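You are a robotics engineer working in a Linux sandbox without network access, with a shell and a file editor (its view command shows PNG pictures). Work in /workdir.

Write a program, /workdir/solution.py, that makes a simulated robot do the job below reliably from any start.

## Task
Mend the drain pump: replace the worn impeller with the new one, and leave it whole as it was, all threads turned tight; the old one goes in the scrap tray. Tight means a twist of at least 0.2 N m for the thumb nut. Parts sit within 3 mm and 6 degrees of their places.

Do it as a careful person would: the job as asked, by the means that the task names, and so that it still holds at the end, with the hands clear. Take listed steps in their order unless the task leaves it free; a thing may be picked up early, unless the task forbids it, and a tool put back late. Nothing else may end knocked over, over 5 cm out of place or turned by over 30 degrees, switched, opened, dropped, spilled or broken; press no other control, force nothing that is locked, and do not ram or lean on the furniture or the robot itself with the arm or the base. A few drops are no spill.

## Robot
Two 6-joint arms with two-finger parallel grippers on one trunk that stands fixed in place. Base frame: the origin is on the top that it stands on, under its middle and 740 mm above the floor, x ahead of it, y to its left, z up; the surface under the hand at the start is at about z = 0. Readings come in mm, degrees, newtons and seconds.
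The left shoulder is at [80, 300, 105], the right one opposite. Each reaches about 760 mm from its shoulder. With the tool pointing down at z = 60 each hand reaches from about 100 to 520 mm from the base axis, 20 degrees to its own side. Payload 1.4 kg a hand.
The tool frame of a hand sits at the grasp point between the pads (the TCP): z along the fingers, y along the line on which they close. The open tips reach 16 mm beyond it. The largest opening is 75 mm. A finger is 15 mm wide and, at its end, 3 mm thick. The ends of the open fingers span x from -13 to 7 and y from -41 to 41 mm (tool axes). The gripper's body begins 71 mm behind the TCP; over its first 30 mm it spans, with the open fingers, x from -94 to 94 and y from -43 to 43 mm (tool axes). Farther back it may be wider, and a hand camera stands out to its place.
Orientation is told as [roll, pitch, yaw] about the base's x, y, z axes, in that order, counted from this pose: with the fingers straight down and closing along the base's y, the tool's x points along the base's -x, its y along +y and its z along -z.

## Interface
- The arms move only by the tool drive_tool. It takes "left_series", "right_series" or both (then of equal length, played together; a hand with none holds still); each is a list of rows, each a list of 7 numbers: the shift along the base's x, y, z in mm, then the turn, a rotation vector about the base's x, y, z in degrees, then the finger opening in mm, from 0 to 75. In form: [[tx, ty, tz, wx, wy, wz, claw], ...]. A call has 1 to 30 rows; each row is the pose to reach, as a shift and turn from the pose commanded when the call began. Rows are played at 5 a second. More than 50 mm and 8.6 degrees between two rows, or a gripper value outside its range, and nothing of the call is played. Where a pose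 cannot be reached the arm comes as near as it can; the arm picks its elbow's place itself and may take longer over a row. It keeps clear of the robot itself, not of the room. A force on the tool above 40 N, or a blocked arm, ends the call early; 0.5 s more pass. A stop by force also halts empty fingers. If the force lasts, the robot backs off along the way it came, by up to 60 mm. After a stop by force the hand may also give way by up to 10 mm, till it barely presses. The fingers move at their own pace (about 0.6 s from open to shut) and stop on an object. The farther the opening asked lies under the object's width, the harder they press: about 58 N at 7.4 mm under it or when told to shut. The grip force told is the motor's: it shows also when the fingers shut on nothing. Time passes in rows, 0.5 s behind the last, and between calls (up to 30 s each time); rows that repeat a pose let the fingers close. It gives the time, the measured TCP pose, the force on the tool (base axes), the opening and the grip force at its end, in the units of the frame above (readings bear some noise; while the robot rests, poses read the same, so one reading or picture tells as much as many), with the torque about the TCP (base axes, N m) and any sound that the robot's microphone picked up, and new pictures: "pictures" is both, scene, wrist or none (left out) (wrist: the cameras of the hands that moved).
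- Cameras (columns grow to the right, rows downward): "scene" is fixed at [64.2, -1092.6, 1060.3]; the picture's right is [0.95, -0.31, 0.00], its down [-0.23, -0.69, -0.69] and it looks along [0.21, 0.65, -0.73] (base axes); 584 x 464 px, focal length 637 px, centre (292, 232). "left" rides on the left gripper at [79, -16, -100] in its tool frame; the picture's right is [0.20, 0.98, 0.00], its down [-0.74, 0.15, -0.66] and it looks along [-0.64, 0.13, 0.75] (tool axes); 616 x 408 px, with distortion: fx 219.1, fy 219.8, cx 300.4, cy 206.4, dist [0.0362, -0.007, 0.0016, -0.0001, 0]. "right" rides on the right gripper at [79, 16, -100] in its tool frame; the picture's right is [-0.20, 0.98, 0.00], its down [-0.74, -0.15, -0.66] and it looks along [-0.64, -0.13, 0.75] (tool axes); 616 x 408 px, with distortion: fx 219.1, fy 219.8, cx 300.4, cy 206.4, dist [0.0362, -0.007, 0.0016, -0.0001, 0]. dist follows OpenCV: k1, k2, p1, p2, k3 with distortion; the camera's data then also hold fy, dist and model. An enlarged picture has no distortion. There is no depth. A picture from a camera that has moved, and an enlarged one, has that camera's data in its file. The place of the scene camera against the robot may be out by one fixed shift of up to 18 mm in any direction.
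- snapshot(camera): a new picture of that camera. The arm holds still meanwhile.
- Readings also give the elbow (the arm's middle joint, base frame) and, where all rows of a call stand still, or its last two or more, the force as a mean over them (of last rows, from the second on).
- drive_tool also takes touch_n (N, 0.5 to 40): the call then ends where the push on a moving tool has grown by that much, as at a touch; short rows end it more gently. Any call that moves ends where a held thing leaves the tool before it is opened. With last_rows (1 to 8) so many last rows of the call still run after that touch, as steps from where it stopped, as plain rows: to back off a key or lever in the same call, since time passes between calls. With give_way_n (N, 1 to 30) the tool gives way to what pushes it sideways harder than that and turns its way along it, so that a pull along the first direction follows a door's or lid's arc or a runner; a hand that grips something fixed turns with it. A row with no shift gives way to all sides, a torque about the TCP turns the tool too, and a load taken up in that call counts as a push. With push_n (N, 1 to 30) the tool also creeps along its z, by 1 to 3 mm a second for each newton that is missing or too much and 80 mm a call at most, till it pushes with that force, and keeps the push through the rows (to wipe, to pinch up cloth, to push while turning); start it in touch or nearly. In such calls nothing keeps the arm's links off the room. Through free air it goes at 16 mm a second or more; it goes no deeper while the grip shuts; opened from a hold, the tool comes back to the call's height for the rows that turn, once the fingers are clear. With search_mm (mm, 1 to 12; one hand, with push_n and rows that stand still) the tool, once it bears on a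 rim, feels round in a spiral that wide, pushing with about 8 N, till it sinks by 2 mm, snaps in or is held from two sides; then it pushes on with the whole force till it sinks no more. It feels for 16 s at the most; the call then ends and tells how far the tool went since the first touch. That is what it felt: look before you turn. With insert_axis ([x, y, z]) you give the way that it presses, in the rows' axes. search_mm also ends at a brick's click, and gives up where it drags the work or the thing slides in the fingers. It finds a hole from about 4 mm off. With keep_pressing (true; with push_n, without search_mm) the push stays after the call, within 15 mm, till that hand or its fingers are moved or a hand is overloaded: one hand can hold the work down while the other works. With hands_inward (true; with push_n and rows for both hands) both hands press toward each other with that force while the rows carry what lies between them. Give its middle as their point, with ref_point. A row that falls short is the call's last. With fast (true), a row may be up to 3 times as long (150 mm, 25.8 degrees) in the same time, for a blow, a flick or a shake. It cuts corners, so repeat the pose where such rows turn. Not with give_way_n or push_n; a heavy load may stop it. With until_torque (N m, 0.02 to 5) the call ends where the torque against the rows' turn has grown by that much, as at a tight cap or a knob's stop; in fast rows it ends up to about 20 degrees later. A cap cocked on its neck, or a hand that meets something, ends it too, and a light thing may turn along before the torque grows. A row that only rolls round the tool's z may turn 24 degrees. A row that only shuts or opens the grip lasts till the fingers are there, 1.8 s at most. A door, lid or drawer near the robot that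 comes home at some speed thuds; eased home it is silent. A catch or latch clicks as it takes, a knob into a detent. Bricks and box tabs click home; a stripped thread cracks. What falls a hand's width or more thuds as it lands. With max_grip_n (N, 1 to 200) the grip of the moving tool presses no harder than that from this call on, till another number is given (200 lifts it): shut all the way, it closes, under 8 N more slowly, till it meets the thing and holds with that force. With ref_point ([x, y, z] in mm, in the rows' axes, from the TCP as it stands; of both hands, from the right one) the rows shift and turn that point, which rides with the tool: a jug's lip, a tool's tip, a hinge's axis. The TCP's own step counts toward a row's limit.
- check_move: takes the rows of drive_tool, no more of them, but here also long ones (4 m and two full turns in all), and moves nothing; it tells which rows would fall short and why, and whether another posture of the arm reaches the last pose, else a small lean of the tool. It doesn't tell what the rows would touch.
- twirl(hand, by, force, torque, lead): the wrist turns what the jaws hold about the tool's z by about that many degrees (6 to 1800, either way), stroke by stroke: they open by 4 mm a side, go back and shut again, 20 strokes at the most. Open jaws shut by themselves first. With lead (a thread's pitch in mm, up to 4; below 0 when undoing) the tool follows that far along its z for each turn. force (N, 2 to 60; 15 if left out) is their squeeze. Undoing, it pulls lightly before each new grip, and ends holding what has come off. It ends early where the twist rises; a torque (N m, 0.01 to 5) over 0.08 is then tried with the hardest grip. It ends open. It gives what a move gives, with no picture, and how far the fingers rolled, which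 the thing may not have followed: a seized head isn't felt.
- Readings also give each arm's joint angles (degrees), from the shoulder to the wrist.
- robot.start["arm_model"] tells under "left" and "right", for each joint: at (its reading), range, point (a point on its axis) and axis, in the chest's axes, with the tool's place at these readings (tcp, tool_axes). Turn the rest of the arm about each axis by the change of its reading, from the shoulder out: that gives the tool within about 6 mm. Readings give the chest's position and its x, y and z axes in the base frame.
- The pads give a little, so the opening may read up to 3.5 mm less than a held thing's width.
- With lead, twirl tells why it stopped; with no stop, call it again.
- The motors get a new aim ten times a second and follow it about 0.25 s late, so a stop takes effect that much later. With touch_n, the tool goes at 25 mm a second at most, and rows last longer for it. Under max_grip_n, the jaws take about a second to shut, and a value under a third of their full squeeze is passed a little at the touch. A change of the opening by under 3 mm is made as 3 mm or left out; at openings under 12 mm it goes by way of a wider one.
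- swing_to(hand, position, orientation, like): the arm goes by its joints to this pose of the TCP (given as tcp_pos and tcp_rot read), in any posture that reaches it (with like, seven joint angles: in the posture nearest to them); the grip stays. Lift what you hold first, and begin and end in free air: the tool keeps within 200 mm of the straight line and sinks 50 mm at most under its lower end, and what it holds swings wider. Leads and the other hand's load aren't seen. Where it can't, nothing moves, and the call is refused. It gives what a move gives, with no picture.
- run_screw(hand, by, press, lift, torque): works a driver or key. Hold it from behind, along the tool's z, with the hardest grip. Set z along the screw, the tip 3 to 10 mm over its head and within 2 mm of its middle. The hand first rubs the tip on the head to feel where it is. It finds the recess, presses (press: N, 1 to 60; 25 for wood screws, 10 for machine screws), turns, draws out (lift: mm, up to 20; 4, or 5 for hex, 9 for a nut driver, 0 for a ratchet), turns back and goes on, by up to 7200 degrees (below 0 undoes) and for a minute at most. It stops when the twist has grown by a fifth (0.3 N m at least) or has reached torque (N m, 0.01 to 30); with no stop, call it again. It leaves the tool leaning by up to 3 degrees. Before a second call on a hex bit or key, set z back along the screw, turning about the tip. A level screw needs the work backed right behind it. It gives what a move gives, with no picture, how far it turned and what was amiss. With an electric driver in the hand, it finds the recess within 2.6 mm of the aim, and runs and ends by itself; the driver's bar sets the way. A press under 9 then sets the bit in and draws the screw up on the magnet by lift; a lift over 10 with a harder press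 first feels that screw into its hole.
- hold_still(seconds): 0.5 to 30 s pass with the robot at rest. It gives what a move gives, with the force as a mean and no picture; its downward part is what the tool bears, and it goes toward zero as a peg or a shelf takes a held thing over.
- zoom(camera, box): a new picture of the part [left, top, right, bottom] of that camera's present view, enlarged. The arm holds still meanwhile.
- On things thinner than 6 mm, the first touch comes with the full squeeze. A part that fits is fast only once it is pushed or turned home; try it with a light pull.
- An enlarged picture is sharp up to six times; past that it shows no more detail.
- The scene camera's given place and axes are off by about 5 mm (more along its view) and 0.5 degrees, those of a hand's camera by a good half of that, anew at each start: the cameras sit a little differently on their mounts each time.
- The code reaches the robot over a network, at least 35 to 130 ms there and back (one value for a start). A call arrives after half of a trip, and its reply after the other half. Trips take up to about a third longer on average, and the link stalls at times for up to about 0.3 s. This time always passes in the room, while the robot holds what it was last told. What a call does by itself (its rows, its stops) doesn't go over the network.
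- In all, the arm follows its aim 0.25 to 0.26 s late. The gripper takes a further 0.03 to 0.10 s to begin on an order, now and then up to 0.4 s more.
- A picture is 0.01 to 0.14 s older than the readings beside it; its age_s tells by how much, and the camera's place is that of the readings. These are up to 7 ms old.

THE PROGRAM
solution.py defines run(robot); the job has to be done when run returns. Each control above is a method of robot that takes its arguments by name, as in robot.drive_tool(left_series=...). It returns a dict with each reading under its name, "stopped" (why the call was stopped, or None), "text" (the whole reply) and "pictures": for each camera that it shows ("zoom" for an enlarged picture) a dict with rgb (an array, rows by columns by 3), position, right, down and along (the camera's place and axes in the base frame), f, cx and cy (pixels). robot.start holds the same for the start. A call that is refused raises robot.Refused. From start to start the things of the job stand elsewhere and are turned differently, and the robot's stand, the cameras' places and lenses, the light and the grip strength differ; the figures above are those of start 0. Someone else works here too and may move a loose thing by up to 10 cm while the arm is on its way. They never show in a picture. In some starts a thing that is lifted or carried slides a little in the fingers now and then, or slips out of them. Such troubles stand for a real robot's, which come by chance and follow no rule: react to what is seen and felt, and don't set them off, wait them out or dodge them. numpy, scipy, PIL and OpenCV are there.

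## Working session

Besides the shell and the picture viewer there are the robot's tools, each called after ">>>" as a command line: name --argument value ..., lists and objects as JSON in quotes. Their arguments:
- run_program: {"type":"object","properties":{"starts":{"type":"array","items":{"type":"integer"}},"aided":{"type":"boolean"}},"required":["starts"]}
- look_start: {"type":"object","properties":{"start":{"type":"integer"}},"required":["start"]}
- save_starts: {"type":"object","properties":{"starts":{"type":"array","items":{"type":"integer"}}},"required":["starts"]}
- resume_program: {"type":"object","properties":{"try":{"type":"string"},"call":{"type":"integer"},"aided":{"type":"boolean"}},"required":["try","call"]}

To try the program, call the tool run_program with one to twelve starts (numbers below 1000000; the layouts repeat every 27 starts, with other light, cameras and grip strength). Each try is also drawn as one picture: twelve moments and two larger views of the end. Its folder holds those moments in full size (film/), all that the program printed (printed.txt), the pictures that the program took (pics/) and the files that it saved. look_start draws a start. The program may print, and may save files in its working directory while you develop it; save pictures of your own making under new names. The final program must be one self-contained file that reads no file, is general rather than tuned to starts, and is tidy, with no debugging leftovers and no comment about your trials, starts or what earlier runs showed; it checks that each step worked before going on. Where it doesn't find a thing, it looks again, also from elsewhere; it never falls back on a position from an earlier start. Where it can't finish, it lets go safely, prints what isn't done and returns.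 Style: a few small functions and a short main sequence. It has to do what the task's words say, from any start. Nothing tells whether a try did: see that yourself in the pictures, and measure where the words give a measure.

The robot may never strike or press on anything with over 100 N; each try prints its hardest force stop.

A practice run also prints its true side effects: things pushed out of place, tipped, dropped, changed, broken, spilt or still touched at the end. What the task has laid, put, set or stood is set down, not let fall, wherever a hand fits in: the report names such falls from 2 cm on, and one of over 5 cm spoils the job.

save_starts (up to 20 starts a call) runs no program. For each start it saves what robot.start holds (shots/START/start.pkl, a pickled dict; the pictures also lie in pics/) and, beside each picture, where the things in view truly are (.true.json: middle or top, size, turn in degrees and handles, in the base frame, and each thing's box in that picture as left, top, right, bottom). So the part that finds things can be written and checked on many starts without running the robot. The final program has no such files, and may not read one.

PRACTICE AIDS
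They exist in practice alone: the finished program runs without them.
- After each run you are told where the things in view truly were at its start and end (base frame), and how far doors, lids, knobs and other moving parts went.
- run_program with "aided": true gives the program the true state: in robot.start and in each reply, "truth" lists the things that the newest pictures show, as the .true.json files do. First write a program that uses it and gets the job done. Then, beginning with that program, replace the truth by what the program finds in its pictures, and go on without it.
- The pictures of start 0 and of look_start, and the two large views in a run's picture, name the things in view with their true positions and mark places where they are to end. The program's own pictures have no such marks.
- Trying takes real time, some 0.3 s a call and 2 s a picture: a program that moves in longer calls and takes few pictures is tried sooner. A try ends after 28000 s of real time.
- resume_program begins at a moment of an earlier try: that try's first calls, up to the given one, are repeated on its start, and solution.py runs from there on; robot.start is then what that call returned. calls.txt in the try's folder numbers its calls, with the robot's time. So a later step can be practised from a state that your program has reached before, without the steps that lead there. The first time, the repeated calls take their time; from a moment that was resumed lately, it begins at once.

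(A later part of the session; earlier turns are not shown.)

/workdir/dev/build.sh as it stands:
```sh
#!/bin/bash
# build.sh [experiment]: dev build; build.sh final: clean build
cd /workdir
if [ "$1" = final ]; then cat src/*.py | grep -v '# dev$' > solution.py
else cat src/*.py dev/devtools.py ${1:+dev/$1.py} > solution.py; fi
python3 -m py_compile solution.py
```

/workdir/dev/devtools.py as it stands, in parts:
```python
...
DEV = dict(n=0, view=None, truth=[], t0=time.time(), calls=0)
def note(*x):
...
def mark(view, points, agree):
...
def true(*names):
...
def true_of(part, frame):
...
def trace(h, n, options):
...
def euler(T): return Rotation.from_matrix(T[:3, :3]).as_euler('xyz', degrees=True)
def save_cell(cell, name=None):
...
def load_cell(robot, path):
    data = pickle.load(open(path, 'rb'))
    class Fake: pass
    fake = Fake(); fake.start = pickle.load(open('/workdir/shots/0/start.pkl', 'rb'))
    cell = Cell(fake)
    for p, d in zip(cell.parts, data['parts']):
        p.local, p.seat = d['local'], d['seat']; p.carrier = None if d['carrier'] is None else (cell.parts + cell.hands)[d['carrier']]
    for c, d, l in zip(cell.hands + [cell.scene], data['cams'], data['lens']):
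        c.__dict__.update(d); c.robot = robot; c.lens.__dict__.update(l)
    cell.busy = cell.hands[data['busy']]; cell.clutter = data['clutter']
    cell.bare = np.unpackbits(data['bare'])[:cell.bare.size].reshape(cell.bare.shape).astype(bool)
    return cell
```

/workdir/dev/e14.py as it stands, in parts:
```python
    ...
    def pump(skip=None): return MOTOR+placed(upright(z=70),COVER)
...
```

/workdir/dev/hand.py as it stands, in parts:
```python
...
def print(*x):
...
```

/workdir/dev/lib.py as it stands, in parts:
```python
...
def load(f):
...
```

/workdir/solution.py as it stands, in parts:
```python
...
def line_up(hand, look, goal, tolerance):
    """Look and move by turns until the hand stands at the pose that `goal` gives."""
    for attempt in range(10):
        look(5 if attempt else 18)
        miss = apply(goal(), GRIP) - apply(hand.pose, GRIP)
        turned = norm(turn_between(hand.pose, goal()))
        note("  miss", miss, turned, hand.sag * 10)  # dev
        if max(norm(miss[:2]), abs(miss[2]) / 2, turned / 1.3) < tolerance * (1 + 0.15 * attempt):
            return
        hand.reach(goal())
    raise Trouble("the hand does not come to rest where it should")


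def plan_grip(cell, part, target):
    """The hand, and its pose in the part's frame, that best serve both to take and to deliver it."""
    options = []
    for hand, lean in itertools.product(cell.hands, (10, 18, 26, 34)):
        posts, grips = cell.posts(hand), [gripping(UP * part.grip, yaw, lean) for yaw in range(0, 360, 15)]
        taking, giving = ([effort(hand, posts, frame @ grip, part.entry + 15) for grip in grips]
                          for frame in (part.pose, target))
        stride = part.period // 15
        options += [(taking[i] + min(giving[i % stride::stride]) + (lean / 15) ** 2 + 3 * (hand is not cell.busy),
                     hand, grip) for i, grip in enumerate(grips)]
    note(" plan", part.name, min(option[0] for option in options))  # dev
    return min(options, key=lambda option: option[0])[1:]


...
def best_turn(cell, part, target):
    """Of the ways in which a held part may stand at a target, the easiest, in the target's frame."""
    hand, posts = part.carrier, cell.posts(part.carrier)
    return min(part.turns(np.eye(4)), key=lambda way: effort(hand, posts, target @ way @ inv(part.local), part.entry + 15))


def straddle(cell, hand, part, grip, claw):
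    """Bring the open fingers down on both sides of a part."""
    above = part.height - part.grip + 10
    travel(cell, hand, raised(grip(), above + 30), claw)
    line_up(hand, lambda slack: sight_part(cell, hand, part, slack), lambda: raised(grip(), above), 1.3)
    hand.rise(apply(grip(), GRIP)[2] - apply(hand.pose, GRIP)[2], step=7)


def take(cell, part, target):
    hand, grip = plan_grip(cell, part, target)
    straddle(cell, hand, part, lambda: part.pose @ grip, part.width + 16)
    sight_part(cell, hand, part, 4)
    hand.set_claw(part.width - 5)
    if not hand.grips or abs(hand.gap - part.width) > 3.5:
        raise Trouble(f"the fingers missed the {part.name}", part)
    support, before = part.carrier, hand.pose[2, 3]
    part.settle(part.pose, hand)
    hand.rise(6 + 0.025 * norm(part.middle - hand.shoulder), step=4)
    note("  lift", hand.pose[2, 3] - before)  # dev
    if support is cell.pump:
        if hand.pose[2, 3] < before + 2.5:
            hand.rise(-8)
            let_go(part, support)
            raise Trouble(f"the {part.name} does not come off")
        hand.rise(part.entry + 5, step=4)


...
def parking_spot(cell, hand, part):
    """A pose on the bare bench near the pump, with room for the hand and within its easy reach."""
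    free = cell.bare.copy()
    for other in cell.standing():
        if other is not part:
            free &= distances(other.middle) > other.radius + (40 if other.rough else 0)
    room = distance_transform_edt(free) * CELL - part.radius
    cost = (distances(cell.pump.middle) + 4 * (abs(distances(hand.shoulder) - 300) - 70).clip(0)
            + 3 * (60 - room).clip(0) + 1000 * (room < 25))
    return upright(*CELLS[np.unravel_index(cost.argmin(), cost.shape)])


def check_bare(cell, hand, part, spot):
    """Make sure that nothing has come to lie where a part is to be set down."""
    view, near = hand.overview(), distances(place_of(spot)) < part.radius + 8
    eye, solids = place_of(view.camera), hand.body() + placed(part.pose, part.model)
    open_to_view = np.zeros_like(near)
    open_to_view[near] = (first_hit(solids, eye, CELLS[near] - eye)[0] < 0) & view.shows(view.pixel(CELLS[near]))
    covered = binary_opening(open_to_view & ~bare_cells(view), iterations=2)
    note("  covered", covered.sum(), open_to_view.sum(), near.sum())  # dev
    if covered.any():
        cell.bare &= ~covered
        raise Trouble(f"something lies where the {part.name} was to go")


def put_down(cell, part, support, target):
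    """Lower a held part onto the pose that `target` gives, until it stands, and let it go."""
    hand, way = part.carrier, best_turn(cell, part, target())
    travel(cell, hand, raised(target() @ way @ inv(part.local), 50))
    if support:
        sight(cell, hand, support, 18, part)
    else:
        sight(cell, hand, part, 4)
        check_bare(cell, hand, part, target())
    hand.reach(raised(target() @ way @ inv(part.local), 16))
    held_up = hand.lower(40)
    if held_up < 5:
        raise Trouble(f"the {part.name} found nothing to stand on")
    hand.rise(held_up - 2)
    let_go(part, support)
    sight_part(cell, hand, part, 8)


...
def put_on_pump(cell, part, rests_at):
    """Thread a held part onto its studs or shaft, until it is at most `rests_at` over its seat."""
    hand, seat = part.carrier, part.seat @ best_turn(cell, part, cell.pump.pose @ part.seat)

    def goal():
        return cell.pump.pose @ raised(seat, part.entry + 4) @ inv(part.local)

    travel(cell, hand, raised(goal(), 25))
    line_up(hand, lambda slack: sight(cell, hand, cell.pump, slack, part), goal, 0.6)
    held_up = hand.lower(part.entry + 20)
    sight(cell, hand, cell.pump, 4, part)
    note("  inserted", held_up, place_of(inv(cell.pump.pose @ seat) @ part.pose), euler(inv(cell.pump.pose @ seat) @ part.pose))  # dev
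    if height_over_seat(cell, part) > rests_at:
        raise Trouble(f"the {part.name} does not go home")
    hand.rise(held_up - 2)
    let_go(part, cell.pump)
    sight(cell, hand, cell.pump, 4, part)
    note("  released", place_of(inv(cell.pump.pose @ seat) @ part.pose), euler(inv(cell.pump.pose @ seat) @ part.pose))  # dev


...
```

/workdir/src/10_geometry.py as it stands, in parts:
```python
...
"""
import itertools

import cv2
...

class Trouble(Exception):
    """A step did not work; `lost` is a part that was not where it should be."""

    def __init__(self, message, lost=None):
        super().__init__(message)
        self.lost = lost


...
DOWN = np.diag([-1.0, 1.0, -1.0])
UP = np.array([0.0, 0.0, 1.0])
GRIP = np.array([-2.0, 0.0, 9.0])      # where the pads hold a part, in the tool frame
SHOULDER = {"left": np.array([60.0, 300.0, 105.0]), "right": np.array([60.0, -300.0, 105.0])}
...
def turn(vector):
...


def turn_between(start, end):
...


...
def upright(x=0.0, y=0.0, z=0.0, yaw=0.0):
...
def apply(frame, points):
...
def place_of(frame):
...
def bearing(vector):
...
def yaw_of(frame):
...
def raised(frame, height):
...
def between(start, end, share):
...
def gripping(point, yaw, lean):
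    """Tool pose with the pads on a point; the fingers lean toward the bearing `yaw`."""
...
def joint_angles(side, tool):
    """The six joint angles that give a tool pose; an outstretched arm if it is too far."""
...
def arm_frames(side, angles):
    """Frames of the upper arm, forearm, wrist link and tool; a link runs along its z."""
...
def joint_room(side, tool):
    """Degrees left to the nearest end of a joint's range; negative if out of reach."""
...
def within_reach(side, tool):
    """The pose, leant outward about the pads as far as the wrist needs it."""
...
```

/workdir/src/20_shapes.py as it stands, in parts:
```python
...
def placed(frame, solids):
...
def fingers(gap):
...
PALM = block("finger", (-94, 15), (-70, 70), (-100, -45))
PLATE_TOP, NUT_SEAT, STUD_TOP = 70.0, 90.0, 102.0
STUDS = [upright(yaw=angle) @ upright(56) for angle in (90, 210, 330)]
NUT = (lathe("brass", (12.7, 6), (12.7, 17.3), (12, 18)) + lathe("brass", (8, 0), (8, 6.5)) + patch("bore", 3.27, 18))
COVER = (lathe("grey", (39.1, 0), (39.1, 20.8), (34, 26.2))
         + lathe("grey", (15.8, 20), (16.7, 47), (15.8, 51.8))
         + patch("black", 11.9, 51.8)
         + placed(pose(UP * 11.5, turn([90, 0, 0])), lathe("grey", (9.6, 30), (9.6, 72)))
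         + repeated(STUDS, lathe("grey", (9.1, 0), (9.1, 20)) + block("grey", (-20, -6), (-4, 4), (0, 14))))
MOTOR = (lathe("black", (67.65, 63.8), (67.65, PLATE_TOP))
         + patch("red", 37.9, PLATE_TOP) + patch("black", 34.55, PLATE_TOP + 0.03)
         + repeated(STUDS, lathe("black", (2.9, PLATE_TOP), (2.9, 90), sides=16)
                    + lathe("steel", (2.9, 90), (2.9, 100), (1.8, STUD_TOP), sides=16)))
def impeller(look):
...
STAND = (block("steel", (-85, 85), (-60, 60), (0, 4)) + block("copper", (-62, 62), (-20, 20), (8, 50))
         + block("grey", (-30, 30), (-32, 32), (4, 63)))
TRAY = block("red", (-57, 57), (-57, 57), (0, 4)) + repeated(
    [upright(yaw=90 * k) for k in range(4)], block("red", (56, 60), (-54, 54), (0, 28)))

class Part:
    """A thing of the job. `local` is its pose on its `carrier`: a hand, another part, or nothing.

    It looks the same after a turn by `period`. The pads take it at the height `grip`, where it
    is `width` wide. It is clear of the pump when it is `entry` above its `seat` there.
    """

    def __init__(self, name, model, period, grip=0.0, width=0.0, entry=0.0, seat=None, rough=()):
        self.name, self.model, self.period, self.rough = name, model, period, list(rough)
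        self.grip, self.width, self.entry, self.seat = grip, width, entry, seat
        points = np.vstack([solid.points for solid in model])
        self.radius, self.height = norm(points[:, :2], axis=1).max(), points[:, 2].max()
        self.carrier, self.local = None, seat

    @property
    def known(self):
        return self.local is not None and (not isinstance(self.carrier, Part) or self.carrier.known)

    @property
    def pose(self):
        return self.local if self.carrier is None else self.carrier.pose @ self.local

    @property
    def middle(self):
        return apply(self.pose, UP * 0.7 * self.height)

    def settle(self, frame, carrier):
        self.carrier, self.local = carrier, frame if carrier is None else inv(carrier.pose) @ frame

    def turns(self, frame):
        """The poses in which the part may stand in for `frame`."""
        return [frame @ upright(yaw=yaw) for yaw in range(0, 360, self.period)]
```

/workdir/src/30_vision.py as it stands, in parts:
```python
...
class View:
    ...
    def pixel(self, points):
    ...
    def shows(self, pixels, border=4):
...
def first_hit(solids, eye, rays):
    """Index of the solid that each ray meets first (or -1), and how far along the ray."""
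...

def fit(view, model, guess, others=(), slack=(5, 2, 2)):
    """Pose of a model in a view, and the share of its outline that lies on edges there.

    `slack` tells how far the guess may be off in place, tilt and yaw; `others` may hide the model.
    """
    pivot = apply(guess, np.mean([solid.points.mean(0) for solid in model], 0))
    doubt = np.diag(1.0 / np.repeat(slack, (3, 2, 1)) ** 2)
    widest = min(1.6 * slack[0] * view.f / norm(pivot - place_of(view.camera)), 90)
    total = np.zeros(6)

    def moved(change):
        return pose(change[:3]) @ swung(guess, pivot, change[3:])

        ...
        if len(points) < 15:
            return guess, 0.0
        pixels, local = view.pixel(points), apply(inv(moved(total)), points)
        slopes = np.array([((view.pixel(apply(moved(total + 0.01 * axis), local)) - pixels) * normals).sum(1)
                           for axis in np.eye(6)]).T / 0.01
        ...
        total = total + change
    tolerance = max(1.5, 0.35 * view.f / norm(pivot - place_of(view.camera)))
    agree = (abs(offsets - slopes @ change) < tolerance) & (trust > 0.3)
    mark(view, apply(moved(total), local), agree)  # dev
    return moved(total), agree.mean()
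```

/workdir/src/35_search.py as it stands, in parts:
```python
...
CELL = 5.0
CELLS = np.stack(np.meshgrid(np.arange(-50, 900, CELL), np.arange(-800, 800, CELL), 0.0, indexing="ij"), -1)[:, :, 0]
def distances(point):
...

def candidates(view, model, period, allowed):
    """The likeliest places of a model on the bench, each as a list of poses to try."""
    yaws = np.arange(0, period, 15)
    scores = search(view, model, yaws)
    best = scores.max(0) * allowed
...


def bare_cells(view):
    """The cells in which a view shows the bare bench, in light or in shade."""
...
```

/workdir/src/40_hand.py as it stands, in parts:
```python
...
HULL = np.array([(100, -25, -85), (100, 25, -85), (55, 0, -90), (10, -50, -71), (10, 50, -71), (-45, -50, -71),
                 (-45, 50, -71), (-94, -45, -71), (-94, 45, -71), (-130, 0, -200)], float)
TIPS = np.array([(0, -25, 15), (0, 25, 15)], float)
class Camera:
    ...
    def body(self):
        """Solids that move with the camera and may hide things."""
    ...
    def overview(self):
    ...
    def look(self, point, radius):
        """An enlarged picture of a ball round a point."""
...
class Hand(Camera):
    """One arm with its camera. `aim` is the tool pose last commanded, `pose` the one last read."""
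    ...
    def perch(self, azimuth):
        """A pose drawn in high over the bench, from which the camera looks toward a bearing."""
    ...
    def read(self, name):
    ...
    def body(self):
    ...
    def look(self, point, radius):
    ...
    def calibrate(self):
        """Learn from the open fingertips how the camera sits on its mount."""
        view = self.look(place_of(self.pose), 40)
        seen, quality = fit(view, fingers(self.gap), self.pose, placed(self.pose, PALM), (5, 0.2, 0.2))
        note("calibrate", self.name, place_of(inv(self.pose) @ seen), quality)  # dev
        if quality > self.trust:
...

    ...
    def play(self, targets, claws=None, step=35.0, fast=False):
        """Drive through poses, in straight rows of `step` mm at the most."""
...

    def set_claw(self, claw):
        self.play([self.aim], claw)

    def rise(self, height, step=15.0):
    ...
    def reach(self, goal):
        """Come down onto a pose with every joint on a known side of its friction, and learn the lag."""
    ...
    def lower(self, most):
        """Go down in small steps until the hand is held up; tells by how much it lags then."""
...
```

```bash
cd /workdir
python3 - <<'EOF'
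import re
def sub(path, old, new, count=1):
    s = open(path).read()
    assert old in s, (path, old)
    open(path, 'w').write(s.replace(old, new, count))

# geometry
sub('src/10_geometry.py', '''class Trouble(Exception):
    """A step did not work; `lost` is a part that was not where it should be."""

    def __init__(self, message, lost=None):
        super().__init__(message)
        self.lost = lost
''', '''class Trouble(Exception):
    """A step did not work."""
''')

# parts
s = open('src/20_shapes.py').read()
s = s[:s.index('class Part:')] + '''class Part:
    """A thing of the job. `local` is its pose on its `carrier`: a hand, another part, or nothing.

    It looks the same after a turn by `period`. The pads take it at the height `grip`, where it
    is `width` wide. It is clear of the pump when it is `entry` above its `seat` there, in which
    it has some `play`.
    """

    def __init__(self, name, model, period, grip=0.0, width=0.0, entry=0.0, seat=None, play=1.0, rough=()):
        self.name, self.model, self.period, self.rough = name, model, period, list(rough)
        self.grip, self.width, self.entry, self.seat, self.play = grip, width, entry, seat, play
        points = np.vstack([solid.points for solid in model])
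        self.radius, self.height = norm(points[:, :2], axis=1).max(), points[:, 2].max()
        self.carrier, self.local, self.lost, self.yaws = None, np.eye(4), True, np.arange(0, period, 15)

    @property
    def known(self):
        return not self.lost and (not isinstance(self.carrier, Part) or self.carrier.known)

    @property
    def pose(self):
        return self.local if self.carrier is None else self.carrier.pose @ self.local

    @property
    def middle(self):
        return apply(self.pose, UP * 0.7 * self.height)

    def settle(self, frame, carrier):
        self.carrier, self.lost = carrier, False
        self.local = frame if carrier is None else inv(carrier.pose) @ frame

    def missing(self):
        self.lost = True
        return Trouble(f"the {self.name} is not where it should be")

    def turns(self):
        """The turns that leave the part looking the same."""
        return [upright(yaw=yaw) for yaw in range(0, 360, self.period)]


'''
open('src/20_shapes.py', 'w').write(s)

# fit
sub('src/30_vision.py', '''def fit(view, model, guess, others=(), slack=(5, 2, 2)):
    """Pose of a model in a view, and the share of its outline that lies on edges there.

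    `slack` tells how far the guess may be off in place, tilt and yaw; `others` may hide the model.
    """''', '''def fit(view, model, guess, others, slack):
    """Pose of a model in a view, and which points of its outline lie on edges there.

    `others` may hide the model. The guess may be off by `slack`: sideways, in height, tilt and yaw.
    """''')
sub('src/30_vision.py', '''    doubt = np.diag(1.0 / np.repeat(slack, (3, 2, 1)) ** 2)
    widest = min(1.6 * slack[0] * view.f / norm(pivot - place_of(view.camera)), 90)
''', '''    doubt = np.diag(1.0 / np.repeat(slack, (2, 1, 2, 1)) ** 2)
    scale = view.f / norm(pivot - place_of(view.camera))
    widest = min(1.6 * slack[1] * scale, 90)
''')
sub('src/30_vision.py', "            return guess, 0.0\n", "            return guess, np.zeros(1, bool)\n")
sub('src/30_vision.py', '''    tolerance = max(1.5, 0.35 * view.f / norm(pivot - place_of(view.camera)))
    agree = (abs(offsets - slopes @ change) < tolerance) & (trust > 0.3)
    mark(view, apply(moved(total), local), agree)  # dev
    return moved(total), agree.mean()
''', '''    agree = (abs(offsets - slopes @ change) < max(1.5, 0.35 * scale)) & (trust > 0.3)
    DEV['last'] = (view, apply(moved(total), local), agree)  # dev
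    return moved(total), agree


def best_fit(view, model, guesses, others, slack):
    """The fit that explains the most edges, and its quality from 0 to 1."""
    fits = [fit(view, model, guess, others, slack) for guess in guesses]
    frame, agree = max(fits, key=lambda result: result[1].sum() - 1.5 * (~result[1]).sum())
    mark_fit(view, model, frame, others)  # dev
    return frame, agree.sum() / (len(agree) + 6)
''')
sub('src/30_vision.py', "    DEV['last'] = (view, apply(moved(total), local), agree)  # dev\n", "    DEV.setdefault('fits', {})[moved(total).tobytes()] = (apply(moved(total), local), agree)  # dev\n")
sub('src/30_vision.py', "    mark_fit(view, model, frame, others)  # dev\n", "    mark(view, *DEV.pop('fits', {}).get(frame.tobytes(), (np.zeros((0, 3)), [])))  # dev\n")

sub('src/35_search.py', '''def candidates(view, model, period, allowed):
    """The likeliest places of a model on the bench, each as a list of poses to try."""
    yaws = np.arange(0, period, 15)
''', '''def candidates(view, model, yaws, allowed):
    """The likeliest places of a model on the bench, each as a list of poses to try."""
''')

# hand
sub('src/40_hand.py', '''        seen, quality = fit(view, fingers(self.gap), self.pose, placed(self.pose, PALM), (5, 0.2, 0.2))
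''', '''        seen, quality = best_fit(view, fingers(self.gap), [self.pose], placed(self.pose, PALM), (5, 5, 0.2, 0.2))
''')
sub('src/40_hand.py', '''    def set_claw(self, claw):''', '''    def sync(self):
        """Command the present aim outright, since rows only shift whatever was commanded before."""
        angles = Rotation.from_matrix(self.aim[:3, :3] @ DOWN).as_euler("xyz", degrees=True)
        self.reply = self.robot.swing_to(hand=self.name, position=place_of(self.aim).tolist(),
                                         orientation=angles.tolist(), like=self.read("joint angles").tolist())
        self.sag = np.zeros(6)
        trace(self, 0, "sync")  # dev

    def set_claw(self, claw):''')
EOF
cat > src/50_cell.py <<'EOF'
# ---------------------------------------------------------------- what stands where

GOOD = 0.55  # quality of a fit from which a part counts as seen


class Cell:
    """The hands, the parts and the map of the bench."""

    def __init__(self, robot):
        self.hands, self.scene = [Hand(robot, side) for side in SHOULDER], Camera(robot, "scene")
        on_plate = upright(z=PLATE_TOP)
        self.pump = Part("pump", MOTOR, 360, rough=STAND)
        self.tray = Part("scrap tray", TRAY, 90)
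        self.cover = Part("cover", COVER, 360, 40, 32.5, 32, on_plate)
        self.worn = Part("worn impeller", impeller("worn"), 60, 21, 18, 15, on_plate)
        self.new = Part("new impeller", impeller("white"), 60, 21, 18, 15, on_plate)
        self.nuts = [Part("thumb nut", NUT, 15, 13, 25.4, 12, raised(stud, NUT_SEAT), 0.04) for stud in STUDS]
        self.parts = [self.pump, self.tray, self.cover, self.worn, self.new, *self.nuts]
        for part in (self.cover, self.worn, *self.nuts):
            part.settle(part.seat, self.pump)
        self.busy, self.bare, self.clutter = self.hands[0], np.zeros(CELLS.shape[:2], bool), np.zeros((0, 4))

    def standing(self):
        """The parts that are known to be on the bench or on each other."""
        return [part for part in self.parts if part.known and part.carrier not in self.hands]

    def held(self, hand):
        return [part for part in self.parts if part.carrier is hand]

    def over_seat(self, part):
        return (inv(self.pump.pose @ part.seat) @ part.pose)[2, 3]

    def whole(self, part):
        """The model of a part with all that sits on it."""
        return part.model + [solid for rider in self.parts if rider.carrier is part and not rider.lost
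                             for solid in placed(rider.local, rider.model)]

    def surroundings(self, part, camera):
        rest = [other for other in self.parts if other.known and part not in (other, other.carrier)]
        return camera.body() + [solid for other in rest for solid in placed(other.pose, other.model)]

    def expect(self, part, slack):
        """Where a part should be, and the slack of that guess."""
        if part.carrier is self.pump:
            return self.pump.pose @ raised(part.seat, self.over_seat(part)), (part.play, slack, part.play, 2)
        if part.carrier in self.hands:
            return part.pose, (slack, slack, slack / 2, slack / 2)
        return between(part.pose, upright(*place_of(part.pose), yaw_of(part.pose)), 0.3), (slack, slack, 2, 4)

    def see(self, camera, view, part, slack, yaws=(0,)):
        """Correct a part's pose from a view; tells whether the part is there."""
        guess, slack = self.expect(part, slack)
        frame, quality = best_fit(view, self.whole(part), [guess @ upright(yaw=yaw) for yaw in yaws],
                                  self.surroundings(part, camera), slack)
        note("   see", DEV['n'], part.name, quality, place_of(frame), euler(frame), true_of(part, frame))  # dev
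        if quality > GOOD:
            part.settle(frame, part.carrier)
        return quality > GOOD

    def spot(self, camera, view, part):
        """Try the likeliest places in a view for a part that stands on the bench."""
        allowed = np.minimum(*(distances(hand.shoulder) for hand in self.hands)) < 680
        for other in self.standing():
            if other.name == part.name:
                allowed &= distances(other.middle) > 2.4 * part.radius
        for guesses in candidates(view, self.whole(part) + part.rough, part.yaws, allowed):
            close = camera.look(apply(guesses[0], UP * 0.7 * part.height), part.radius + 30)
            slack = max(12, 0.35 * part.radius)
            frame, quality = best_fit(close, self.whole(part), guesses, camera.body(), (slack, slack, 2, 8))
            note("   spot", DEV['n'], part.name, quality, place_of(frame), euler(frame), true_of(part, frame))  # dev
            if quality > GOOD and abs(frame[2, 3]) < 40:
                part.settle(frame, None)
                return True
        return False

    def map_clutter(self):
        """Take whatever is neither bare bench nor a part for an obstacle that rises from its rim."""
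        for part in self.standing():
            self.bare |= distances(part.middle) < part.radius + (50 if part.rough else 15)
        depth = distance_transform_edt(~self.bare)[::3, ::3] * CELL
        rim = (depth > CELL) & (depth < 150)
        self.clutter = np.column_stack([CELLS[::3, ::3][rim][:, :2], np.full(rim.sum(), 15.0),
                                        np.minimum(40 + 2 * depth[rim], 270)])

    def posts(self, hand):
        """All that a hand has to keep clear of, as upright cylinders: x, y, radius, top."""
        other = self.hands[hand is self.hands[0]]
        parts = [part for part in self.parts if part in self.standing() or part is self.pump]
        return np.vstack([self.clutter, (0, 0, 50, 900), (0, 0, 1e4, 0)]
                         + [(*arm.shoulder[:2], 50, 350) for arm in self.hands]
                         + [(*point[:2], 30, 900) for point in apply(other.home, HULL)]
                         + [(*part.middle[:2], part.radius, part.pose[2, 3] + part.height) for part in parts])


def clearances(posts, points):
    """The distance of each point from the nearest post; negative inside one."""
    beside = norm(points[:, None, :2] - posts[:, :2], axis=2) - posts[:, 2]
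    above = points[:, None, 2] - posts[:, 3]
    return (np.hypot(beside.clip(0), above.clip(0)) + np.maximum(beside, above).clip(None, 0)).min(1)


def strain(hand, posts, tool, lift):
    """How awkward it is to stand at a pose and to go up from it."""
    crowding = ((50 - clearances(posts, apply(tool, HULL))).clip(0) ** 2).sum() / 100
    room = min(joint_room(hand.name, tool), joint_room(hand.name, raised(tool, lift)))
    return crowding + 2 * max(3 - room, 0) ** 2


def travel(cell, hand, goal, claw=None):
    """Take a hand up, across and down to a pose, once the other one is out of the way."""
    if cell.busy is not hand:
        travel(cell, cell.busy, cell.busy.home)
        cell.busy = hand
    rim = np.array([turn(UP * angle)[:, 0] for angle in range(0, 360, 45)])
    points = np.vstack([HULL, TIPS] + [apply(part.local, rim * part.radius) for part in cell.held(hand)])
    posts = cell.posts(hand)
    for level in range(90, 211, 10):
        start, end = (joint_angles(hand.name, within_reach(hand.name, raised(
            tool, max(level - apply(tool, GRIP)[2], 0)))) for tool in (hand.aim, goal))
        across = [arm_frames(hand.name, angles)[-1] for angles in np.linspace(start, end, 6)]
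        if min(clearances(posts, apply(tool, points)).min() for tool in across) > 25:
            break
    note(" travel", hand.name, "level", level, apply(goal, GRIP), joint_angles(hand.name, goal))  # dev
    claw = hand.claw if claw is None else claw
    hand.play(across + [goal], [hand.claw] + [claw] * 6)


def viewpoints(cell, azimuths):
    """Move the hands from perch to perch, and give the camera that has a new view each time."""
    for hand in sorted(cell.hands, key=lambda hand: hand is not cell.busy):
        travel(cell, hand, hand.home)
        yield hand
        for azimuth in azimuths:
            travel(cell, hand, hand.perch(-azimuth * np.sign(hand.shoulder[1])))
            yield hand
    travel(cell, cell.busy, cell.busy.home)
    yield cell.scene


def find(cell, part):
    """Look for a part on the bench: from where the hand is, then from elsewhere."""
    for camera in itertools.chain([cell.busy], viewpoints(cell, (20, 50))):
        if cell.spot(camera, camera.overview(), part):
            return
    raise Trouble(f"the {part.name} is not to be found")


def survey(cell):
    """Calibrate the hand cameras, map the bench, and find the pump, the tray and the new impeller."""
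    for hand in cell.hands:
        hand.rise(40)
        hand.play([hand.home])
        hand.sync()
    for camera in viewpoints(cell, (38,)):
        if camera in cell.hands:
            camera.calibrate()
        view = camera.overview()
        cell.bare |= bare_cells(view)
        for part in cell.parts:
            if part.lost:
                cell.spot(camera, view, part)
    for part in cell.parts:
        if part.lost:
            find(cell, part)
    cell.map_clutter()


EOF
cat > src/60_carry.py <<'EOF'
# ---------------------------------------------------------------- taking, setting down and fitting

NEAR, FAR = 4, 18  # mm that a part may be off after a small move and after a long one


def sight(cell, hand, part, slack, base=None):
    """From one close picture, correct the pose of a part and of the one that it is on or above."""
    base = base or (part.carrier if isinstance(part.carrier, Part) else part)
    middle = 0.6 * part.middle + 0.4 * base.middle
    view = hand.look(middle, norm(part.middle - middle) + max(part.radius, 20) + 8 + 1.5 * slack)
    if not cell.see(hand, view, base, slack, (0, -12, 12) if slack > NEAR and base.period > 15 else (0,)):
        raise base.missing()
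    if part is not base and not any(cell.see(hand, view, part, doubt) for doubt in (2, 8)):
        raise part.missing()


def line_up(hand, look, goal, tolerance):
    """Look and move by turns until the hand stands at the pose that `goal` gives."""
    for attempt in range(10):
        look(NEAR if attempt else FAR)
        miss = apply(goal(), GRIP) - apply(hand.pose, GRIP)
        turned = norm(turn_between(hand.pose, goal()))
        note("  miss", miss, turned, hand.sag * 10)  # dev
        if max(norm(miss[:2]), abs(miss[2]) / 2, turned / 2) < tolerance * (1 + 0.15 * attempt):
            return
        hand.reach(goal())
    raise Trouble("the hand does not come to rest where it should")


def effort(hand, posts, tool, lift):
    return strain(hand, posts, tool, lift) + (joint_angles(hand.name, tool)[5] / 50) ** 2


def plan_grip(cell, part, target):
    """The hand, and its pose in the part's frame, that best serve both to take and to deliver it."""
    options = []
    for hand, lean in itertools.product(cell.hands, (10, 18, 26, 34)):
        posts, grips = cell.posts(hand), [gripping(UP * part.grip, yaw, lean) for yaw in range(0, 360, 15)]
        taking, giving = ([effort(hand, posts, frame @ grip, part.entry + 15) for grip in grips]
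                          for frame in (part.pose, target))
        stride = part.period // 15
        options += [(taking[i] + min(giving[i % stride::stride]) + (lean / 15) ** 2 + 3 * (hand is not cell.busy),
                     hand, grip) for i, grip in enumerate(grips)]
    note(" plan", part.name, min(option[0] for option in options))  # dev
    return min(options, key=lambda option: option[0])[1:]


def best_turn(cell, part, target):
    """Of the ways in which a held part may stand at a target, the easiest, in the target's frame."""
    hand, posts = part.carrier, cell.posts(part.carrier)
    return min(part.turns(), key=lambda way: effort(hand, posts, target @ way @ inv(part.local), part.entry + 15))


def hover(cell, part):
    """Take a hand to where it has a good look at a part."""
    hand, grip = plan_grip(cell, part, part.pose)
    travel(cell, hand, raised(part.pose @ grip, 50), 75)
    return hand


def straddle(cell, hand, part, grip, claw):
    """Bring the open fingers down on both sides of a part."""
    above = part.height - part.grip + 10
    travel(cell, hand, raised(grip(), above + 30), claw)
    line_up(hand, lambda slack: sight(cell, hand, part, slack), lambda: raised(grip(), above), 1.3)
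    hand.rise(apply(grip(), GRIP)[2] - apply(hand.pose, GRIP)[2], step=7)


def lift(cell, hand, part):
    """Raise a gripped part. One that is still fast on the pump is only pulled lightly, and left."""
    before, pull = hand.pose[2, 3], 6 + 0.025 * norm(part.middle - hand.shoulder)
    support, local = part.carrier, part.local
    part.settle(part.pose, hand)
    hand.rise(pull, step=4)
    note("  lift", hand.pose[2, 3] - before)  # dev
    if support is cell.pump:
        if hand.pose[2, 3] < before + 3:
            part.carrier, part.local = support, local
            hand.rise(-pull)
            return False
        hand.rise(part.entry + 5, step=4)
    return True


def take(cell, part, target):
    hand, grip = plan_grip(cell, part, target)
    straddle(cell, hand, part, lambda: part.pose @ grip, part.width + 16)
    sight(cell, hand, part, NEAR)
    hand.set_claw(part.width - 5)
    if not hand.grips or abs(hand.gap - part.width) > 3.5:
        raise part.missing()
    if not lift(cell, hand, part):
        raise Trouble(f"the {part.name} does not come off")


def let_go(part, support):
    hand = part.carrier
    part.settle(part.pose, support)
    hand.set_claw(part.width + 16)
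    hand.rise(part.height - part.grip + 25, step=8)


def parking_spot(cell, hand, part):
    """A pose on the bare bench near the pump, with room for the hand and within its easy reach."""
    free = cell.bare.copy()
    for other in cell.standing():
        if other is not part:
            free &= distances(other.middle) > other.radius + (40 if other.rough else 0)
    room = distance_transform_edt(free) * CELL - part.radius
    cost = (distances(cell.pump.middle) + 4 * (abs(distances(hand.shoulder) - 300) - 70).clip(0)
            + 3 * (60 - room).clip(0) + 1000 * (room < 25))
    return upright(*CELLS[np.unravel_index(cost.argmin(), cost.shape)])


def check_bare(cell, hand, part, spot):
    """Make sure that nothing has come to lie where a part is to be set down."""
    view, near = hand.overview(), distances(place_of(spot)) < part.radius + 8
    eye, solids = place_of(view.camera), hand.body() + placed(part.pose, part.model)
    open_to_view = np.zeros_like(near)
    open_to_view[near] = (first_hit(solids, eye, CELLS[near] - eye)[0] < 0) & view.shows(view.pixel(CELLS[near]))
    covered = binary_opening(open_to_view & ~bare_cells(view), iterations=2)
    note("  covered", covered.sum(), open_to_view.sum(), near.sum())  # dev
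    if covered.any():
        cell.bare &= ~covered
        raise Trouble(f"something lies where the {part.name} was to go")


def put_down(cell, part, support, target):
    """Lower a held part onto the pose that `target` gives, until it stands, and let it go."""
    hand, way = part.carrier, best_turn(cell, part, target())
    travel(cell, hand, raised(target() @ way @ inv(part.local), 50))
    sight(cell, hand, part, FAR if support else 2 * NEAR, support)
    if not support:
        check_bare(cell, hand, part, target())
    hand.reach(raised(target() @ way @ inv(part.local), 16))
    held_up = hand.lower(40)
    if held_up < 5:
        raise Trouble(f"the {part.name} found nothing to stand on")
    hand.rise(held_up - 2)
    let_go(part, support)
    sight(cell, hand, part, 2 * NEAR)


def put_on_pump(cell, part, rests_at):
    """Thread a held part onto its studs or shaft, until it is at most `rests_at` over its seat."""
    hand = part.carrier
    part.seat = part.seat @ best_turn(cell, part, cell.pump.pose @ part.seat)

    def goal():
        return cell.pump.pose @ raised(part.seat, part.entry + 4) @ inv(part.local)

    travel(cell, hand, raised(goal(), 25))
    line_up(hand, lambda slack: sight(cell, hand, part, slack, cell.pump), goal, 0.6)
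    note("  lined", true_rel(cell, part))  # dev
    held_up = hand.lower(part.entry + 20)
    sight(cell, hand, part, NEAR, cell.pump)
    note("  inserted", held_up, true_rel(cell, part))  # dev
    if cell.over_seat(part) > rests_at:
        raise Trouble(f"the {part.name} does not go home")
    hand.rise(held_up - 2)
    let_go(part, cell.pump)
    sight(cell, hand, part, NEAR)
    note("  released", true_rel(cell, part))  # dev


EOF
cat > src/70_nuts.py <<'EOF'
# ---------------------------------------------------------------- turning the nuts

PITCH, THREAD = 1.0, 6.0  # mm a turn; height over the seat at which a nut leaves its thread
OPEN, LIGHT, FIRM = 38.0, 22.5, 10.0  # finger openings asked for at a nut
TWIST = 0.32  # N m, beyond the joints' friction


def plan_strokes(cell, nut):
    """The hand, its lean and the yaws (in the pump's frame) between which it best turns a nut."""
    options = []
    for hand, lean in itertools.product(cell.hands, (10, 15, 20, 25)):
        posts = cell.posts(hand)
        yaws = bearing(nut.middle - hand.shoulder) - yaw_of(cell.pump.pose) + np.arange(-110, 111, 10)
        strains = [strain(hand, posts, cell.pump.pose @ gripping(apply(nut.seat, UP * nut.grip), yaw, lean), 12)
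                   for yaw in yaws]
        options += [(max(strains[i - 1:j + 2]) + 500 / (j - i) + (lean / 10) ** 2, hand, lean, yaws[i], yaws[j])
                    for i, j in itertools.combinations(range(1, len(yaws) - 1), 2) if j - i >= 6]
    note(" strokes", [round(float(v)) if not isinstance(v, Hand) else v.name for v in min(options, key=lambda option: option[0])])  # dev
    return min(options, key=lambda option: option[0])[1:]


class Strokes:
    """A hand at a nut that turns it stroke by stroke; `way` is 1 to undo it and -1 to do it up."""

    def __init__(self, cell, nut, way):
        self.cell, self.nut, self.way, self.offset = cell, nut, way, np.zeros(3)
        self.hand, self.lean, *ends = plan_strokes(cell, nut)
        self.start, self.sweep = ends[way < 0], ends[1] - ends[0]
        self.lead, self.friction = PITCH * self.sweep / 360, []
        straddle(cell, self.hand, nut, lambda: self.grip(self.sweep / 2), OPEN)
        self.go_back(self.sweep / 2, gain=0.9)
        for _ in range(3):
            if norm(self.miss) > 1.5:
                self.go_back(40, gain=0.7)

    @property
    def height(self):
        return self.cell.over_seat(self.nut)

    def grip(self, angle, press=0.0):
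        """The tool's pose on the nut, so many degrees into a stroke."""
        point = place_of(self.nut.local) + UP * (self.nut.grip + self.way * PITCH * angle / 360 - press)
        return pose(self.offset) @ self.cell.pump.pose @ gripping(point, self.start + self.way * angle, self.lean)

    def twist(self):
        return -self.way * self.hand.read("ft_torque")[2]

    def way_forth(self, press):
        return [self.grip(a, press) for a in (*np.linspace(0, self.sweep, 1 + int(np.ceil(self.sweep / 20))), self.sweep)]

    def way_back(self, angle):
        """Back to the start of the stroke and a little beyond, so that the joints' friction is taken up."""
        return [self.grip(a) for a in (angle, *np.linspace(angle, -10, 2 + int(angle / 20))[1:], 0)]

    def go_back(self, angle, gain=0.4):
        self.hand.play(self.way_back(angle), OPEN, fast=True)
        self.correct(gain)

    def correct(self, gain=0.4):
        """See where the nut is now, and centre the next stroke on it."""
        sight(self.cell, self.hand, self.nut, NEAR)
        self.miss = apply(self.grip(0), GRIP) - self.offset - apply(self.hand.pose, GRIP)
        self.offset = self.offset + gain * self.miss
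        self.friction.append(self.twist())
        note("  stroke", self.height, self.miss, self.twist(), true('drain pump motor'), true_of(self.nut, self.nut.pose), int(time.time() - DEV['t0']))  # dev

    def quick(self, claw, press=0.0):
        forth, back = self.way_forth(press), self.way_back(self.sweep)
        self.hand.play([self.grip(0)] + forth + back, [OPEN] + [claw] * len(forth) + [OPEN] * len(back), fast=True)
        self.correct()

    def draw_off(self):
        """A stroke with a light pull; tells whether the nut has come off."""
        self.hand.play([self.grip(0)] * 2, [OPEN, LIGHT])
        self.hand.play(self.way_forth(-3), fast=True)
        if lift(self.cell, self.hand, self.nut):
            self.hand.set_claw(self.nut.width - 5)
            return True
        self.go_back(self.sweep)
        return False

    def creep(self, angles, claw, limit, press=0.0):
        """Turn in steps until the twist has grown to a limit; gives the last angle and the twist."""
        self.hand.set_claw(claw)
        for angle in angles:
            self.hand.play([self.grip(angle, press)] * 2, fast=True)
            twist = self.twist() - np.median(self.friction)
            note("   creep", angle, twist, turn_between(self.hand.aim, self.hand.pose)[2], self.hand.read("force"), self.hand.gap)  # dev
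            if twist > limit:
                break
        return angle, twist

    def careful(self):
        """A stroke that stops where the nut meets its seat, and then tightens; gives the twist."""
        angle, twist = self.creep(np.arange(12, self.sweep, 12), LIGHT, 0.13)
        if twist > 0.13:
            angle, twist = self.creep(angle + np.arange(0, 21, 2.5), FIRM, TWIST, press=8)
            self.hand.play([self.grip(angle - 2)])
        self.hand.set_claw(OPEN)
        self.go_back(angle)
        return twist


def unscrew(cell, nut):
    """Turn a nut up its thread until the hand has it."""
    strokes = Strokes(cell, nut, 1)
    for turned in np.arange(0, 3600, strokes.sweep):
        if strokes.height < THREAD - 0.3 - strokes.lead:
            strokes.quick(LIGHT - 2 * (turned > 400 and strokes.height < 0.5))
        elif strokes.draw_off():
            return
    raise Trouble("a thumb nut does not come undone")


def screw_tight(cell, nut):
    strokes = Strokes(cell, nut, -1)
    for _ in np.arange(0, 4500, strokes.sweep):
        if strokes.height > 0.4 + strokes.lead:
            strokes.quick(LIGHT, press=3 * (strokes.height > THREAD - 1))
        elif strokes.careful() > TWIST:
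            strokes.hand.rise(30, step=8)
            return
    raise Trouble("a thumb nut does not get tight")


EOF
cat > src/80_main.py <<'EOF'
# ---------------------------------------------------------------- the job

def study(cell, part):
    """See from close by how a part of the pump is turned, so that it can be put back that way."""
    hand = hover(cell, part)
    view = hand.look(cell.pump.middle, 110)
    if not cell.see(hand, view, cell.pump, FAR, (0, 120, 240) if part is cell.cover else (0,)):
        raise cell.pump.missing()
    cell.pump.yaws = yaw_of(cell.pump.pose) + np.arange(-45, 46, 15)
    if part is cell.worn:
        if not cell.see(hand, view, part, NEAR, range(0, 60, 10)):
            raise part.missing()
        cell.new.seat = part.seat = upright(z=PLATE_TOP, yaw=yaw_of(part.local))


def park(cell, part):
    """Take a part off the pump and stand it on the bench."""
    if part.carrier is cell.pump and part in cell.nuts:
        unscrew(cell, part)
    elif part.carrier is cell.pump:
        take(cell, part, parking_spot(cell, cell.busy, part))
    if part.carrier in cell.hands:
        spot = parking_spot(cell, part.carrier, part)
        put_down(cell, part, None, lambda: spot)


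def scrap(cell, part):
    """Lay a part in the tray, or see that it still lies there."""
    def floor():
        return raised(cell.tray.pose, 4)

    if part.carrier is cell.tray:
        return sight(cell, hover(cell, part), part, FAR)
    if part.carrier not in cell.hands:
        take(cell, part, floor())
    put_down(cell, part, cell.tray, floor)


def mount(cell, part):
    """Put a part on the pump, and do it up if it is a nut."""
    rests_at = THREAD + 2.5 if part in cell.nuts else 1.5
    if part.carrier not in cell.hands and (part.carrier is not cell.pump or cell.over_seat(part) > rests_at):
        take(cell, part, cell.pump.pose @ part.seat)
    if part.carrier in cell.hands:
        put_on_pump(cell, part, rests_at)
    if cell.over_seat(part) > rests_at:
        raise Trouble(f"the {part.name} has not gone home")
    if part in cell.nuts:
        screw_tight(cell, part)


def back_on_pump(cell, part):
    """Whether a part that has gone missing over the pump sits on its studs or its shaft."""
    if part.seat is None or norm((part.middle - cell.pump.middle)[:2]) > 100:
        return False
    part.carrier, part.local = cell.pump, raised(part.seat, THREAD / 2)
    with contextlib.suppress(Trouble):
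        sight(cell, cell.busy, part, FAR)
    return part.known


def recover(cell):
    """Back off after trouble, and find out where things are."""
    hand = cell.busy
    for part in cell.held(hand):
        if not hand.grips:
            part.settle(part.pose, None)
        part.lost = not hand.grips
    if not cell.held(hand):
        hand.set_claw(np.clip(hand.gap + 12, 45, 75))
    hand.rise(45)
    hand.sync()
    for part in cell.parts:
        if part.lost and not back_on_pump(cell, part):
            find(cell, part)


def persist(cell, step, part):
    """Do a step; after trouble, recover and try again."""
    for attempt in range(6):
        try:
            if attempt:
                recover(cell)
            save_cell(cell)  # dev
            note("STEP", step.__name__, part.name, "call", DEV['calls'], int(time.time() - DEV['t0']))  # dev
            return step(cell, part)
        except Trouble as trouble:
            note("TROUBLE", trouble)  # dev
            reason = trouble
    raise reason


def plan(cell):
    return ([(study, cell.cover)] + [(park, nut) for nut in cell.nuts]
            + [(park, cell.cover), (study, cell.worn), (scrap, cell.worn), (mount, cell.new), (mount, cell.cover)]
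            + [(mount, nut) for nut in cell.nuts] + [(scrap, cell.worn)])


def run(robot):
    cell = Cell(robot)
    survey(cell)
    for step, part in plan(cell):
        persist(cell, step, part)
    travel(cell, cell.busy, cell.busy.home)
    note("DONE", DEV['calls'], int(time.time() - DEV['t0']))  # dev
EOF
python3 - <<'EOF'
def sub(path, old, new, count=1):
    s = open(path).read()
    assert old in s, (path, old)
    open(path, 'w').write(s.replace(old, new, count))
sub('src/10_geometry.py', 'import itertools\n', 'import contextlib\nimport itertools\n')
sub('dev/devtools.py', "p.local, p.seat = d['local'], d['seat']; ", "p.local, p.seat, p.lost, p.yaws = d['local'], d['seat'], d['lost'], d['yaws']; ")
open('dev/devtools.py', 'a').write('''def true_rel(cell, part):
    rel = inv(cell.pump.pose @ part.seat) @ part.pose
    t, p = true_of(part, part.pose), true('drain pump motor')
    out = 'seen %s %s' % (place_of(rel), euler(rel))
    if t and p:
        P = upright(*p[0][:2], 0, p[0][3] * 0 + [x['yaw'] for x in DEV['truth'] if x['name'] == 'drain pump motor'][0])
        out += ' true %s pump %s' % (t, p[0])
    return out
def resume(robot, path, first):
    cell = load_cell(robot, path)
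    for step, part in plan(cell)[first:]:
        persist(cell, step, part)
    travel(cell, cell.busy, cell.busy.home)
    note("DONE")
''')
EOF
dev/build.sh && python3 -c "
import json; d=json.load(open('shots/5/pics/000_scene.true.json')); print(d if not isinstance(d,dict) else d.keys())" 2>&1 | cut -c1-900; ls shots/5 shots/5/pics
```

```text
dict_keys(['time_s', 'things'])
shots/5:
pics
start.pkl

shots/5/pics:
000_left.json
000_left.png
000_left.true.json
000_right.json
000_right.png
000_right.true.json
000_scene.json
000_scene.png
000_scene.true.json
```

```bash
cd /workdir && python3 - <<'EOF'
def sub(path, old, new, count=1):
    s = open(path).read()
    assert old in s, (path, old)
    open(path, 'w').write(s.replace(old, new, count))
sub('src/70_nuts.py', '''            self.hand.set_claw(self.nut.width - 5)
''', '')
EOF
dev/build.sh && cat > dev/sum.sh <<'EOF'
#!/bin/bash
# sum.sh NNN : short summary of runs
for d in /workdir/runs/$1_*; do echo "== $d"; grep -E '^(STEP|TROUBLE|DONE|  !!| strokes)' $d/log.txt | cut -c1-${2:-170}; tail -${3:-4} $d/printed.txt | cut -c1-200; done
EOF
chmod +x dev/sum.sh
```

```text
(no output)
```

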